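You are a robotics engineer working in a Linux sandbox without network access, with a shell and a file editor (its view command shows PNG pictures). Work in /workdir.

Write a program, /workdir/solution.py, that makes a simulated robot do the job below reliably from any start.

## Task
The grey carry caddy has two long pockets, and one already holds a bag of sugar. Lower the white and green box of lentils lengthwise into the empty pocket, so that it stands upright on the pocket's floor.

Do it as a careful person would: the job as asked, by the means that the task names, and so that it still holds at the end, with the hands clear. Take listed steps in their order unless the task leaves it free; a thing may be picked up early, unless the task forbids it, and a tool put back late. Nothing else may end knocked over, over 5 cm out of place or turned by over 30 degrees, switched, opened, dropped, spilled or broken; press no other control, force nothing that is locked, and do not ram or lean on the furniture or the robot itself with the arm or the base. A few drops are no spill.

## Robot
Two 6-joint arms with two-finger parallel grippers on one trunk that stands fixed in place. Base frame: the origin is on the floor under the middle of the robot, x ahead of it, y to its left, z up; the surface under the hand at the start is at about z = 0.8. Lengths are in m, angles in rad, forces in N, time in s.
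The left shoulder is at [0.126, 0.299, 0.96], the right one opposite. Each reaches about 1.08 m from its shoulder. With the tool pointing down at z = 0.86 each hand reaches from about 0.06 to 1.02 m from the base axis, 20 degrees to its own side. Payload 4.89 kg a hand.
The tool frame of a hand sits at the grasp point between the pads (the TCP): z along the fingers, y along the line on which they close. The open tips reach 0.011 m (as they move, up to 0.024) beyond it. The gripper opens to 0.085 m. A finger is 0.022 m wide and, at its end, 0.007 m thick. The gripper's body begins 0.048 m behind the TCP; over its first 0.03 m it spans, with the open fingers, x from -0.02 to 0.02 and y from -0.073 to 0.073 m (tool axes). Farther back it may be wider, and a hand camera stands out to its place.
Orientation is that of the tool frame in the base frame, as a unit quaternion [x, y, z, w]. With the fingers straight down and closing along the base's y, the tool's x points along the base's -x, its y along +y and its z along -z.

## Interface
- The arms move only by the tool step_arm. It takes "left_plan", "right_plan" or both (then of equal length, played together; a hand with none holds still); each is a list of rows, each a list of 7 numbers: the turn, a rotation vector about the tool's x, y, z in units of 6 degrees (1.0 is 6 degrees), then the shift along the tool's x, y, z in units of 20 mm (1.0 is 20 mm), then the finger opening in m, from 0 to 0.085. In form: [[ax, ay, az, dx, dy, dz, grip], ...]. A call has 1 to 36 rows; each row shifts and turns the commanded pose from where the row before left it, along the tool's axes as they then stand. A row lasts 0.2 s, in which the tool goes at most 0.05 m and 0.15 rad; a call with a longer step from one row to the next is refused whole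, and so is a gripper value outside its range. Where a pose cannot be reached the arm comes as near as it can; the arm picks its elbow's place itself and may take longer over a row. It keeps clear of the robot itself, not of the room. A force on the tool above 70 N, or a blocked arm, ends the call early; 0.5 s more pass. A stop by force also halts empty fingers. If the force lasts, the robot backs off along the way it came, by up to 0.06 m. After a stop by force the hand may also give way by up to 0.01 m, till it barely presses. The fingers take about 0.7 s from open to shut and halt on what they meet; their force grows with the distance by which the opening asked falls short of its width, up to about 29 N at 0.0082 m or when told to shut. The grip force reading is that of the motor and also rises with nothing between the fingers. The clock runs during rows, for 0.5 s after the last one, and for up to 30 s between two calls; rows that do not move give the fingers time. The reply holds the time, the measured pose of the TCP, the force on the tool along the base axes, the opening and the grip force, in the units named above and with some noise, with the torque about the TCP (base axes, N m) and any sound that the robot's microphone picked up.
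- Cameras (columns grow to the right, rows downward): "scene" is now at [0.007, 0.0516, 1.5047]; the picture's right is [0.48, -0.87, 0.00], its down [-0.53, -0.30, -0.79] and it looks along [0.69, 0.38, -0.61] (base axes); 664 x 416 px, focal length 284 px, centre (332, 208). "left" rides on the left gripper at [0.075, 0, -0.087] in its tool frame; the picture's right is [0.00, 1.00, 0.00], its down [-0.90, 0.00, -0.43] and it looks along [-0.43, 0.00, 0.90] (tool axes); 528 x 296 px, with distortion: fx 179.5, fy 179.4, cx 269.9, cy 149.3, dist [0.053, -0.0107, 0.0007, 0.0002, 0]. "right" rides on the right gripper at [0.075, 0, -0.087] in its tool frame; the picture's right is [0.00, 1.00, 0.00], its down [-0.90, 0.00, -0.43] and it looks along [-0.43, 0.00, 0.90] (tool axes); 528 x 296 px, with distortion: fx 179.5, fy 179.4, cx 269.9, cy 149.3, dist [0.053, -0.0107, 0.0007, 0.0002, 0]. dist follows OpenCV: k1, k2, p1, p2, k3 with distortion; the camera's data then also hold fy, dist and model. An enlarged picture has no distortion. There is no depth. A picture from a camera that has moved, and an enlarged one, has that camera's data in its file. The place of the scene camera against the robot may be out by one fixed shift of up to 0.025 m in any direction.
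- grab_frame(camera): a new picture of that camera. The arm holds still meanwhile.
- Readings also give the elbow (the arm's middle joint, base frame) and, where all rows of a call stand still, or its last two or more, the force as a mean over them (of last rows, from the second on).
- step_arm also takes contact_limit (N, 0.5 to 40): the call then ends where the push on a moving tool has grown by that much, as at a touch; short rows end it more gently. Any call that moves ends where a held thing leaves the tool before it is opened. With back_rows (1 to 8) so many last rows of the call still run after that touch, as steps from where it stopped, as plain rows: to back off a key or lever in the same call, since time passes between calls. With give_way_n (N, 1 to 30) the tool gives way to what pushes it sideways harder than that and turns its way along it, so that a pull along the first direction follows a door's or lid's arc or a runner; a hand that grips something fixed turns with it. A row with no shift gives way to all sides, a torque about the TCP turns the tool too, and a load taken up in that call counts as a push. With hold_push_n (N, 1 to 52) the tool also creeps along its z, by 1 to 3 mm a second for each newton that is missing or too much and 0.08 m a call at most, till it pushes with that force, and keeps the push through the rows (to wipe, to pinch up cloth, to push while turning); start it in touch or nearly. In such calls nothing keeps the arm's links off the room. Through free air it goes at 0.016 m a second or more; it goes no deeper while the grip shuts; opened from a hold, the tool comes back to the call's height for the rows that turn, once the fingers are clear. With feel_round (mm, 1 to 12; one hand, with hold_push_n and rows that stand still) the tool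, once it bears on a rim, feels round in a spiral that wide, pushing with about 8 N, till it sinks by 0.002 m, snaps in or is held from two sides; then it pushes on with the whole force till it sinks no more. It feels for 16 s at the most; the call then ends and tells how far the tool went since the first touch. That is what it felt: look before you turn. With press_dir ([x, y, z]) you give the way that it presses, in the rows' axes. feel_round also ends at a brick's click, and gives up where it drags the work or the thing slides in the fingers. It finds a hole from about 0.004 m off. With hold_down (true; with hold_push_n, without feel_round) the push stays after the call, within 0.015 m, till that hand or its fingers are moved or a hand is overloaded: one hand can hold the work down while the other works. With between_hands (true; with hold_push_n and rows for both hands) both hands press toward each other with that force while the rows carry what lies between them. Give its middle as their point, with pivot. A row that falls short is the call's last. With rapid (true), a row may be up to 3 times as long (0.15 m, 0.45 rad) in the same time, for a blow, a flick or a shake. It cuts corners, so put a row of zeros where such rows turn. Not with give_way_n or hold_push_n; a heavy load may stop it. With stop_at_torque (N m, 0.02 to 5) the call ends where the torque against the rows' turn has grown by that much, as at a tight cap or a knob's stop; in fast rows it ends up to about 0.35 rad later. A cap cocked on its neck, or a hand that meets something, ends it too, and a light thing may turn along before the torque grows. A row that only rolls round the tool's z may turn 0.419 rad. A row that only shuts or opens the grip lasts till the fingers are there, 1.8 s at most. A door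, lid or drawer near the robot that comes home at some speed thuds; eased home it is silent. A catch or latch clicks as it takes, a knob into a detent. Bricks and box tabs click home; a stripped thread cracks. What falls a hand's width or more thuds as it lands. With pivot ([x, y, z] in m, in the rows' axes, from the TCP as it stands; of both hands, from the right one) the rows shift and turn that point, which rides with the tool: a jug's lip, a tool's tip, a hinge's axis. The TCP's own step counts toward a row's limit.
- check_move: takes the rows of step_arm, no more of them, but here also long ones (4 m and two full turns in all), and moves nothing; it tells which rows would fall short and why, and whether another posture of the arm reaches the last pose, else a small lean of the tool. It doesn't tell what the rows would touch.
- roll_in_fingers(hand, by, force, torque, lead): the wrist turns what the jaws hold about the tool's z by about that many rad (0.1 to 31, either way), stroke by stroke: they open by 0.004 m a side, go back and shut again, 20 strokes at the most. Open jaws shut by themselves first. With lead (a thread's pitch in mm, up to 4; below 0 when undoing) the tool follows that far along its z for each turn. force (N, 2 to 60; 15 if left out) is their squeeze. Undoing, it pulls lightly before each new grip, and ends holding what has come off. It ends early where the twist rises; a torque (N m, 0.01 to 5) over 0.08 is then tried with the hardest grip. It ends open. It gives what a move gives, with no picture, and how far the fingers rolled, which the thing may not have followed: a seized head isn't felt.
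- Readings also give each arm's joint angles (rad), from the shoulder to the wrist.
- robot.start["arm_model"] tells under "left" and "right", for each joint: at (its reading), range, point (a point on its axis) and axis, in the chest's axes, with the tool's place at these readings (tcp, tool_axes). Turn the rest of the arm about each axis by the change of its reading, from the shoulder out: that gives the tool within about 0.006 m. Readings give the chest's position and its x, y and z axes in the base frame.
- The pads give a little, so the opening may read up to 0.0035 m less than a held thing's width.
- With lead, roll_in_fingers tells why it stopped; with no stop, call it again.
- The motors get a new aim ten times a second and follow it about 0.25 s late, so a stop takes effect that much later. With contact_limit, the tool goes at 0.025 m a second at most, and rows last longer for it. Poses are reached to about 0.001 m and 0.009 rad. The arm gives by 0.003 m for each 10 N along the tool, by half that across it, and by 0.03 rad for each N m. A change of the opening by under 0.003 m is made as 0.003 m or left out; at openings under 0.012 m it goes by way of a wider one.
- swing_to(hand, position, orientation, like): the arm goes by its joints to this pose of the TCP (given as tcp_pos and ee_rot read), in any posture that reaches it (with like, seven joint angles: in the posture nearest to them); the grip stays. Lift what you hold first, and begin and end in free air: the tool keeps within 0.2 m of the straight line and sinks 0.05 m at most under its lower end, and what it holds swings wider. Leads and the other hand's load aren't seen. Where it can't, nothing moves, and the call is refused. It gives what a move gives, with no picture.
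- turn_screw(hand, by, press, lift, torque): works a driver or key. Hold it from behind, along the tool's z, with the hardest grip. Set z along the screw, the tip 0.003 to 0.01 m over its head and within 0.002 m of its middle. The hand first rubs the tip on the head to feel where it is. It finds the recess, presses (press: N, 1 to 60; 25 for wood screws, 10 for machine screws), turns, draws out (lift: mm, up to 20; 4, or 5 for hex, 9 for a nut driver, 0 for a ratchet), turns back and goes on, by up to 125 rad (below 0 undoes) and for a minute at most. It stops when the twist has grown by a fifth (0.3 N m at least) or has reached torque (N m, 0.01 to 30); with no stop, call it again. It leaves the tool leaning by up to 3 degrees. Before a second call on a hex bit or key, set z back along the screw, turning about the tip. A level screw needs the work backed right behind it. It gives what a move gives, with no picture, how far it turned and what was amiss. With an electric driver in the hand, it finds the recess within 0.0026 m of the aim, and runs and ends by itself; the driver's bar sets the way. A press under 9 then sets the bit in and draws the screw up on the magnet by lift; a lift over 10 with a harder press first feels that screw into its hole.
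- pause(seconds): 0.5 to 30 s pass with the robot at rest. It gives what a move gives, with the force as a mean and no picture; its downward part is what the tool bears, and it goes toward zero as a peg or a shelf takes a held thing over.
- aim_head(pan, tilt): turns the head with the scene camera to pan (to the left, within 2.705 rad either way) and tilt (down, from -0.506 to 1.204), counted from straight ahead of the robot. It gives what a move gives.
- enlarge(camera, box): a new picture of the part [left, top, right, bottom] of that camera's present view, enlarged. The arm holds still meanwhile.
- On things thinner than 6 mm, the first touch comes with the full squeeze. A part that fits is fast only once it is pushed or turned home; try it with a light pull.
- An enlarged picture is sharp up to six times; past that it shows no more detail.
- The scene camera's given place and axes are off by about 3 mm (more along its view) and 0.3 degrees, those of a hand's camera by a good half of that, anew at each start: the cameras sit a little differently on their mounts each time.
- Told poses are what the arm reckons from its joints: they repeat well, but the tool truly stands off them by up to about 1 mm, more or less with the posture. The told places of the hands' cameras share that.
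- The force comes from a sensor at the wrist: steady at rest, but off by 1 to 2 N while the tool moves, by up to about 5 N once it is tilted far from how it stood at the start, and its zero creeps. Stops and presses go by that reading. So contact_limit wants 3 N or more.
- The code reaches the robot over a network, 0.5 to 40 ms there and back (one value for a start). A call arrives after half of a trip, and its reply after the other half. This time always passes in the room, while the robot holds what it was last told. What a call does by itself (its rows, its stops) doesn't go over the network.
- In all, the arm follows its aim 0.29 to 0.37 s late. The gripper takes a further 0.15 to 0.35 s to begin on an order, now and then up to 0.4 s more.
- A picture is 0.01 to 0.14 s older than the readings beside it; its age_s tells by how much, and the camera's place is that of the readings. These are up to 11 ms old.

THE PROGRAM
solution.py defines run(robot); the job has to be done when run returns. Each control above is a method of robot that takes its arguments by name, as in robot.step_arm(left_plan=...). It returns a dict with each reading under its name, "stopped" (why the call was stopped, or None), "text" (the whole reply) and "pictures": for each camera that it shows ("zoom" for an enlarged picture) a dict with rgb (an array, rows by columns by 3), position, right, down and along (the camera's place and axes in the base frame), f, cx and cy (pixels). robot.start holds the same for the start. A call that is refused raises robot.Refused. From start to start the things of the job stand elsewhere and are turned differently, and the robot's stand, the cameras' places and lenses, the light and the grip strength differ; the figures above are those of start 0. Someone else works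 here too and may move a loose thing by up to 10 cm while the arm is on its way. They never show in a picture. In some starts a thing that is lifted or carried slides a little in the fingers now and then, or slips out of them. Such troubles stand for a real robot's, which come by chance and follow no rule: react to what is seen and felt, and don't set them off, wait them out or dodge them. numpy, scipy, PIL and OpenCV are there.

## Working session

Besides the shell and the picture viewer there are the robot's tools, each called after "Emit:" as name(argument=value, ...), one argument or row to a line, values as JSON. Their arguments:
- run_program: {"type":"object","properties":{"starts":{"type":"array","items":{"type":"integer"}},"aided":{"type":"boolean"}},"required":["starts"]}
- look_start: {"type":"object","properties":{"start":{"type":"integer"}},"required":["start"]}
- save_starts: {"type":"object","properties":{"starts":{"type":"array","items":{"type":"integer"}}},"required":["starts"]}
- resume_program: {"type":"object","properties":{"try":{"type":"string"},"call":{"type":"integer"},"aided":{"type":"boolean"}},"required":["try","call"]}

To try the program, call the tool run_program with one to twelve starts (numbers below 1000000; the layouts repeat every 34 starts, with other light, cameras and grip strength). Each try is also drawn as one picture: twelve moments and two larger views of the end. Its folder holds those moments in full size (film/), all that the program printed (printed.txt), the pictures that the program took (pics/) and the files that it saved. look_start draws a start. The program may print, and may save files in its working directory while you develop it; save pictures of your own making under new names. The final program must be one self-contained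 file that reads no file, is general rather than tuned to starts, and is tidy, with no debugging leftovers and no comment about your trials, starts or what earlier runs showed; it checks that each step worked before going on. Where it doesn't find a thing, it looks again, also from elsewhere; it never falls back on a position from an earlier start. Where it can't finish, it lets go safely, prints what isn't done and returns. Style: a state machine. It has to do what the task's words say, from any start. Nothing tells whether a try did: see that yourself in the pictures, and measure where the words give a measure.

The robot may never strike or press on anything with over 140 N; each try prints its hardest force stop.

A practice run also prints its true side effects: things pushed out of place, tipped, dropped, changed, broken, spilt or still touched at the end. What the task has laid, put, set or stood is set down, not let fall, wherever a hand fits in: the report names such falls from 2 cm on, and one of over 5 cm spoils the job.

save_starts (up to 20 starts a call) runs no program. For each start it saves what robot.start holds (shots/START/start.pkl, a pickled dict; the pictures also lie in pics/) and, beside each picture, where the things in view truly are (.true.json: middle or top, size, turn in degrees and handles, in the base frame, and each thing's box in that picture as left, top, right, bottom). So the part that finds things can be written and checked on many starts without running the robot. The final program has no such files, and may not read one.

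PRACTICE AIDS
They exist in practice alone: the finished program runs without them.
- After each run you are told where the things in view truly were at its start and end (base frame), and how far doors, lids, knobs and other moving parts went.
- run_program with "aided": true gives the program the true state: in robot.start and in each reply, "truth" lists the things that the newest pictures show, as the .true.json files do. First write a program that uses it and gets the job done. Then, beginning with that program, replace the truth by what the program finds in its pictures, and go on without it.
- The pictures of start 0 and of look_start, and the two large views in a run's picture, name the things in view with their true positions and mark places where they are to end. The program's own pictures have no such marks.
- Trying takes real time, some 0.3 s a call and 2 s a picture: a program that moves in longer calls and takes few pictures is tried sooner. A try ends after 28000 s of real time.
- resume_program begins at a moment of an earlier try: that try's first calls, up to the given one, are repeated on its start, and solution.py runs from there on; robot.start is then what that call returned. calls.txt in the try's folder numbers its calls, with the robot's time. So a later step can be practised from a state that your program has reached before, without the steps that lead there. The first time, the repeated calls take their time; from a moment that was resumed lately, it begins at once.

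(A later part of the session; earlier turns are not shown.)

Emit:
run_program(
  starts=[3079,3114,3149,3186,3222,3257,3293,3328,3363,3398,3423,3442],
)

```text
start 3079: the program ran to its end; ended at 62 s after 33 calls; force stops 0; side effects: none; picture: runs/044_start3079/film.png
truly, at the start (base frame, m): lentils box middle [0.564, -0.26, 0.885], turned 126.0 degrees; cereal bowl middle [0.643, -0.46, 0.834], turned -135.0 degrees; tumbler middle [0.506, -0.527, 0.846], turned -135.0 degrees; bag of sugar middle [0.871, 0.19, 0.873], turned -135.0 degrees; trivet middle [0.831, -0.279, 0.809], turned -135.0 degrees
truly, at the end (base frame, m): lentils box middle [0.901, 0.041, 0.889], turned -135.0 degrees; sponge middle [0.863, -0.127, 0.816]
truly, parts that move: cutlery drawer slides from 0 (shut) to 330 (open) mm: 0 at the start, 0 to 0 on the way, 0 at the end; kitchen timer dial turns from 0 (shut) to 355 (open) degrees: 0 at the start, 0 to 0 on the way, 0 at the end; small plate knob turns from 0 (shut) to -250 (open) degrees: -0 at the start, -0 to -0 on the way, -0 at the end
The box of lentils stands in the pocket.

start 3114: the program ran to its end; ended at 62 s after 33 calls; force stops 0; side effects: none; picture: runs/044_start3114/film.png
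truly, at the start (base frame, m): lentils box middle [0.593, -0.189, 0.885], turned 14.0 degrees; cereal bowl middle [0.679, -0.424, 0.834], turned -135.0 degrees; tumbler middle [0.541, -0.491, 0.846], turned -135.0 degrees; bag of sugar middle [0.906, 0.225, 0.873], turned -135.0 degrees; trivet middle [0.866, -0.244, 0.809], turned -135.0 degrees; carry caddy middle [0.948, 0.184, 0.905], turned -135.0 degrees; cutlery drawer middle [0.75, -0.114, 0.685], slid to 0.0 (shut 0.0, open 0.33); sponge middle [0.898, -0.092, 0.816]
truly, at the end (base frame, m): lentils box middle [0.938, 0.074, 0.889], turned 45.0 degrees; sponge middle [0.898, -0.092, 0.816]
truly, parts that move: cutlery drawer slides from 0 (shut) to 330 (open) mm: 0 at the start, 0 to 0 on the way, 0 at the end; kitchen timer dial turns from 0 (shut) to 355 (open) degrees: 0 at the start, 0 to 0 on the way, 0 at the end; small plate knob turns from 0 (shut) to -250 (open) degrees: -0 at the start, -0 to -0 on the way, -0 at the end
The box of lentils stands in the pocket.

start 3149: the program ran to its end; ended at 62 s after 33 calls; force stops 0; side effects: none; picture: runs/044_start3149/film.png
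truly, at the start (base frame, m): lentils box middle [0.616, -0.313, 0.885], turned 7.0 degrees; cereal bowl middle [0.679, -0.495, 0.834], turned -135.0 degrees; tumbler middle [0.541, -0.562, 0.846], turned -135.0 degrees; kitchen timer dial middle [0.629, -0.658, 0.848], turned to 0.0 degrees (shut 0.0, open 355.0); kitchen timer middle [0.629, -0.658, 0.817], turned -135.0 degrees; lid middle [0.799, -0.658, 0.859], turned -45.0 degrees; trivet middle [0.866, -0.315, 0.809], turned -135.0 degrees; bag of sugar middle [0.906, 0.155, 0.873], turned -135.0 degrees
truly, at the end (base frame, m): lentils box middle [0.934, 0.001, 0.889], turned 45.0 degrees; sponge middle [0.898, -0.163, 0.816]
truly, parts that move: kitchen timer dial turns from 0 (shut) to 355 (open) degrees: 0 at the start, 0 to 0 on the way, 0 at the end; cutlery drawer slides from 0 (shut) to 330 (open) mm: 0 at the start, 0 to 0 on the way, 0 at the end; small plate knob turns from 0 (shut) to -250 (open) degrees: -0 at the start, -0 to -0 on the way, -0 at the end
The box of lentils stands in the pocket.

start 3186: the program ran to its end; ended at 58 s after 33 calls; force stops 0; side effects: none; picture: runs/044_start3186/film.png
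truly, at the start (base frame, m): lentils box middle [0.668, -0.085, 0.885], turned -158.0 degrees; bag of sugar middle [0.906, 0.155, 0.873], turned -135.0 degrees; cereal bowl middle [0.679, -0.495, 0.834], turned -135.0 degrees; trivet middle [0.866, -0.315, 0.809], turned -135.0 degrees; sponge middle [0.898, -0.163, 0.816]; cutlery drawer middle [0.75, -0.184, 0.685], slid to 0.0 (shut 0.0, open 0.33); carry caddy middle [0.948, 0.113, 0.905], turned -135.0 degrees; tumbler middle [0.541, -0.562, 0.846], turned -135.0 degrees
truly, at the end (base frame, m): lentils box middle [0.934, 0.003, 0.889], turned -135.0 degrees; sponge middle [0.898, -0.163, 0.816]
truly, parts that move: cutlery drawer slides from 0 (shut) to 330 (open) mm: 0 at the start, 0 to 0 on the way, 0 at the end; small plate knob turns from 0 (shut) to -250 (open) degrees: -0 at the start, -0 to -0 on the way, -0 at the end
The box of lentils stands in the pocket.

start 3222: the program ran to its end; ended at 63 s after 33 calls; force stops 0; side effects: none; picture: runs/044_start3222/film.png
truly, at the start (base frame, m): lentils box middle [0.552, -0.197, 0.885], turned 165.0 degrees; cereal bowl middle [0.679, -0.424, 0.834], turned -135.0 degrees; tumbler middle [0.541, -0.491, 0.846], turned -135.0 degrees; trivet middle [0.866, -0.244, 0.809], turned -135.0 degrees; cutlery drawer middle [0.75, -0.114, 0.685], slid to 0.0 (shut 0.0, open 0.33); sponge middle [0.898, -0.092, 0.816]; bag of sugar middle [0.906, 0.225, 0.873], turned -135.0 degrees; kitchen timer dial middle [0.629, -0.587, 0.848], turned to 0.0 degrees (shut 0.0, open 355.0); kitchen timer middle [0.629, -0.587, 0.817], turned -135.0 degrees
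truly, at the end (base frame, m): lentils box middle [0.934, 0.071, 0.889], turned -135.0 degrees; sponge middle [0.898, -0.092, 0.816]
truly, parts that move: cutlery drawer slides from 0 (shut) to 330 (open) mm: 0 at the start, 0 to 0 on the way, 0 at the end; kitchen timer dial turns from 0 (shut) to 355 (open) degrees: 0 at the start, 0 to 0 on the way, 0 at the end; small plate knob turns from 0 (shut) to -250 (open) degrees: -0 at the start, -0 to -0 on the way, -0 at the end
The box of lentils stands in the pocket.

start 3257: the program ran to its end; ended at 146 s after 73 calls; force stops 0; side effects: none; picture: runs/044_start3257/film.png
truly, at the start (base frame, m): lentils box middle [0.555, -0.134, 0.885], turned -111.0 degrees; bag of sugar middle [0.835, 0.225, 0.873], turned -135.0 degrees; cereal bowl middle [0.608, -0.424, 0.834], turned -135.0 degrees; carry caddy middle [0.877, 0.184, 0.905], turned -135.0 degrees; tumbler middle [0.47, -0.491, 0.846], turned -135.0 degrees; trivet middle [0.795, -0.244, 0.809], turned -135.0 degrees; kitchen timer dial middle [0.559, -0.587, 0.848], turned to 0.0 degrees (shut 0.0, open 355.0); sponge middle [0.827, -0.092, 0.816]
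truly, at the end (base frame, m): lentils box middle [0.868, 0.072, 0.889], turned -135.0 degrees; sponge middle [0.827, -0.092, 0.816]
truly, parts that move: kitchen timer dial turns from 0 (shut) to 355 (open) degrees: 0 at the start, 0 to 0 on the way, 0 at the end; cutlery drawer slides from 0 (shut) to 330 (open) mm: 0 at the start, 0 to 0 on the way, 0 at the end; small plate knob turns from 0 (shut) to -250 (open) degrees: -0 at the start, -0 to -0 on the way, -0 at the end
Setback: stopped in row 8 (right hand): the held thing left the tool; the commanded pose is now the measured one.
The box of lentils stands in the pocket.

start 3293: the program ran to its end; ended at 60 s after 33 calls; force stops 0; side effects: none; picture: runs/044_start3293/film.png
truly, at the start (base frame, m): lentils box middle [0.682, -0.102, 0.885], turned -133.0 degrees; bag of sugar middle [0.906, 0.225, 0.873], turned -135.0 degrees; cereal bowl middle [0.679, -0.424, 0.834], turned -135.0 degrees; carry caddy middle [0.948, 0.184, 0.905], turned -135.0 degrees; tumbler middle [0.541, -0.491, 0.846], turned -135.0 degrees; trivet middle [0.866, -0.244, 0.809], turned -135.0 degrees; kitchen timer dial middle [0.629, -0.587, 0.848], turned to 0.0 degrees (shut 0.0, open 355.0)
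truly, at the end (base frame, m): lentils box middle [0.932, 0.072, 0.889], turned -134.0 degrees; sponge middle [0.898, -0.092, 0.816]
truly, parts that move: kitchen timer dial turns from 0 (shut) to 355 (open) degrees: 0 at the start, 0 to 0 on the way, 0 at the end; cutlery drawer slides from 0 (shut) to 330 (open) mm: 0 at the start, 0 to 0 on the way, 0 at the end; small plate knob turns from 0 (shut) to -250 (open) degrees: -0 at the start, -0 to -0 on the way, -0 at the end
The box of lentils stands in the pocket.

start 3328: the program ran to its end; ended at 144 s after 69 calls; force stops 0; side effects: none; picture: runs/044_start3328/film.png
truly, at the start (base frame, m): lentils box middle [0.444, 0.396, 0.885], turned 157.0 degrees; tumbler middle [0.68, -0.065, 0.846], turned -90.0 degrees; cereal bowl middle [0.73, 0.08, 0.834], turned -90.0 degrees; bag of sugar middle [0.432, 0.7, 0.873], turned -90.0 degrees; carry caddy middle [0.49, 0.7, 0.905], turned -90.0 degrees; kitchen timer dial middle [0.81, -0.07, 0.848], turned to 0.0 degrees (shut 0.0, open 355.0); sponge middle [0.65, 0.47, 0.816]; kitchen timer middle [0.81, -0.07, 0.817], turned -90.0 degrees; lid middle [0.93, 0.05, 0.859], turned 0.0 degrees; trivet middle [0.735, 0.34, 0.809], turned -90.0 degrees; cutlery drawer middle [0.561, 0.35, 0.685], slid to 0.0 (shut 0.0, open 0.33); food box middle [0.93, 0.05, 0.83], turned 0.0 degrees
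truly, at the end (base frame, m): lentils box middle [0.555, 0.614, 0.889], turned 90.0 degrees; sponge middle [0.65, 0.47, 0.816]
truly, parts that move: kitchen timer dial turns from 0 (shut) to 355 (open) degrees: 0 at the start, 0 to 0 on the way, 0 at the end; cutlery drawer slides from 0 (shut) to 330 (open) mm: 0 at the start, 0 to 0 on the way, 0 at the end; small plate knob turns from 0 (shut) to -250 (open) degrees: -0 at the start, -0 to -0 on the way, -0 at the end
Setback: stopped in row 5 (left hand): the held thing left the tool; the commanded pose is now the measured one.
Setback: stopped in row 7 (left hand): the held thing left the tool; the commanded pose is now the measured one.
The box of lentils stands in the pocket.

start 3363: the program ran to its end; ended at 71 s after 33 calls; force stops 0; side effects: none; picture: runs/044_start3363/film.png
truly, at the start (base frame, m): lentils box middle [0.453, -0.211, 0.885], turned 43.0 degrees; bag of sugar middle [0.835, 0.225, 0.873], turned -135.0 degrees; cereal bowl middle [0.608, -0.424, 0.834], turned -135.0 degrees; carry caddy middle [0.877, 0.184, 0.905], turned -135.0 degrees; tumbler middle [0.47, -0.491, 0.846], turned -135.0 degrees; trivet middle [0.795, -0.244, 0.809], turned -135.0 degrees; kitchen timer dial middle [0.559, -0.587, 0.848], turned to 0.0 degrees (shut 0.0, open 355.0); sponge middle [0.827, -0.092, 0.816]
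truly, at the end (base frame, m): lentils box middle [0.867, 0.074, 0.889], turned -135.0 degrees; sponge middle [0.827, -0.092, 0.816]
truly, parts that move: kitchen timer dial turns from 0 (shut) to 355 (open) degrees: 0 at the start, 0 to 0 on the way, 0 at the end; cutlery drawer slides from 0 (shut) to 330 (open) mm: 0 at the start, 0 to 0 on the way, 0 at the end; small plate knob turns from 0 (shut) to -250 (open) degrees: -0 at the start, -0 to -0 on the way, -0 at the end
The box of lentils stands in the pocket.

start 3398: the program ran to its end; ended at 68 s after 32 calls; force stops 0; side effects: none; picture: runs/044_start3398/film.png
truly, at the start (base frame, m): lentils box middle [0.446, -0.224, 0.885], turned -128.0 degrees; caddy top [0.918, 0.142, 0.804], turned -135.0 degrees; cereal bowl middle [0.608, -0.424, 0.834], turned -135.0 degrees; lid middle [0.728, -0.587, 0.859], turned -45.0 degrees; kitchen timer dial middle [0.559, -0.587, 0.848], turned to 0.0 degrees (shut 0.0, open 355.0); tumbler middle [0.47, -0.491, 0.846], turned -135.0 degrees; food box middle [0.728, -0.587, 0.83], turned -45.0 degrees; trivet middle [0.795, -0.244, 0.809], turned -135.0 degrees; kitchen timer middle [0.559, -0.587, 0.817], turned -135.0 degrees; bag of sugar middle [0.835, 0.225, 0.873], turned -135.0 degrees; pasta bowl middle [0.94, -0.431, 0.822], turned -135.0 degrees; carry caddy middle [0.877, 0.184, 0.905], turned -135.0 degrees; serving spoon middle [0.841, -0.552, 0.811], turned -45.0 degrees
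truly, at the end (base frame, m): lentils box middle [0.865, 0.073, 0.889], turned 44.0 degrees; sponge middle [0.827, -0.092, 0.816]
truly, parts that move: kitchen timer dial turns from 0 (shut) to 355 (open) degrees: 0 at the start, 0 to 0 on the way, 0 at the end; cutlery drawer slides from 0 (shut) to 330 (open) mm: 0 at the start, 0 to 0 on the way, 0 at the end; small plate knob turns from 0 (shut) to -250 (open) degrees: -0 at the start, -0 to -0 on the way, -0 at the end
The box of lentils stands in the pocket.

start 3423: the program ran to its end; ended at 154 s after 69 calls; force stops 0; side effects: none; picture: runs/044_start3423/film.png
truly, at the start (base frame, m): lentils box middle [0.444, -0.182, 0.824], turned -46.0 degrees; cereal bowl middle [0.608, -0.424, 0.834], turned -135.0 degrees; tumbler middle [0.47, -0.491, 0.846], turned -135.0 degrees; bag of sugar middle [0.835, 0.225, 0.873], turned -135.0 degrees; kitchen timer dial middle [0.559, -0.587, 0.848], turned to 0.0 degrees (shut 0.0, open 355.0); carry caddy middle [0.877, 0.184, 0.905], turned -135.0 degrees; trivet middle [0.796, -0.244, 0.809], turned -135.0 degrees; lid middle [0.728, -0.587, 0.859], turned -45.0 degrees; kitchen timer middle [0.559, -0.587, 0.817], turned -135.0 degrees; food box middle [0.728, -0.587, 0.83], turned -45.0 degrees; sponge middle [0.827, -0.092, 0.816]; pasta bowl middle [0.941, -0.431, 0.822], turned -135.0 degrees
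truly, at the end (base frame, m): lentils box middle [0.865, 0.074, 0.889], turned 43.0 degrees; sponge middle [0.827, -0.092, 0.816]
truly, parts that move: kitchen timer dial turns from 0 (shut) to 355 (open) degrees: 0 at the start, 0 to 0 on the way, 0 at the end; cutlery drawer slides from 0 (shut) to 330 (open) mm: 0 at the start, 0 to 0 on the way, 0 at the end; small plate knob turns from 0 (shut) to -250 (open) degrees: -0 at the start, -0 to -0 on the way, -0 at the end
The box of lentils stands in the pocket.

start 3442: the program ran to its end; ended at 99 s after 52 calls; force stops 0; side effects: none; picture: runs/044_start3442/film.png
truly, at the start (base frame, m): lentils box middle [0.455, -0.081, 0.885], turned -42.0 degrees; cereal bowl middle [0.608, -0.424, 0.834], turned -135.0 degrees; trivet middle [0.795, -0.244, 0.809], turned -135.0 degrees; bag of sugar middle [0.835, 0.225, 0.873], turned -135.0 degrees; sponge middle [0.827, -0.092, 0.816]; carry caddy middle [0.877, 0.184, 0.905], turned -135.0 degrees; tumbler middle [0.47, -0.491, 0.846], turned -135.0 degrees; cutlery drawer middle [0.679, -0.114, 0.685], slid to 0.0 (shut 0.0, open 0.33)
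truly, at the end (base frame, m): lentils box middle [0.867, 0.074, 0.889], turned 46.0 degrees; sponge middle [0.827, -0.092, 0.816]
truly, parts that move: cutlery drawer slides from 0 (shut) to 330 (open) mm: 0 at the start, 0 to 0 on the way, 0 at the end; small plate knob turns from 0 (shut) to -250 (open) degrees: -0 at the start, -0 to -0 on the way, -0 at the end
Setback: stopped in row 7 (left hand): the held thing left the tool; the commanded pose is now the measured one.
The box of lentils stands in the pocket.
```

```bash
cd /workdir && cmp solution.py dev/final_d.py && echo same && python3 -m py_compile solution.py && echo compiles && wc -l solution.py && grep -nE "open\(|pickle|truth|imwrite|imread|np\.(load|save)" solution.py || echo "no file access / truth use"
```

```text
same
compiles
1229 solution.py
no file access / truth use
```

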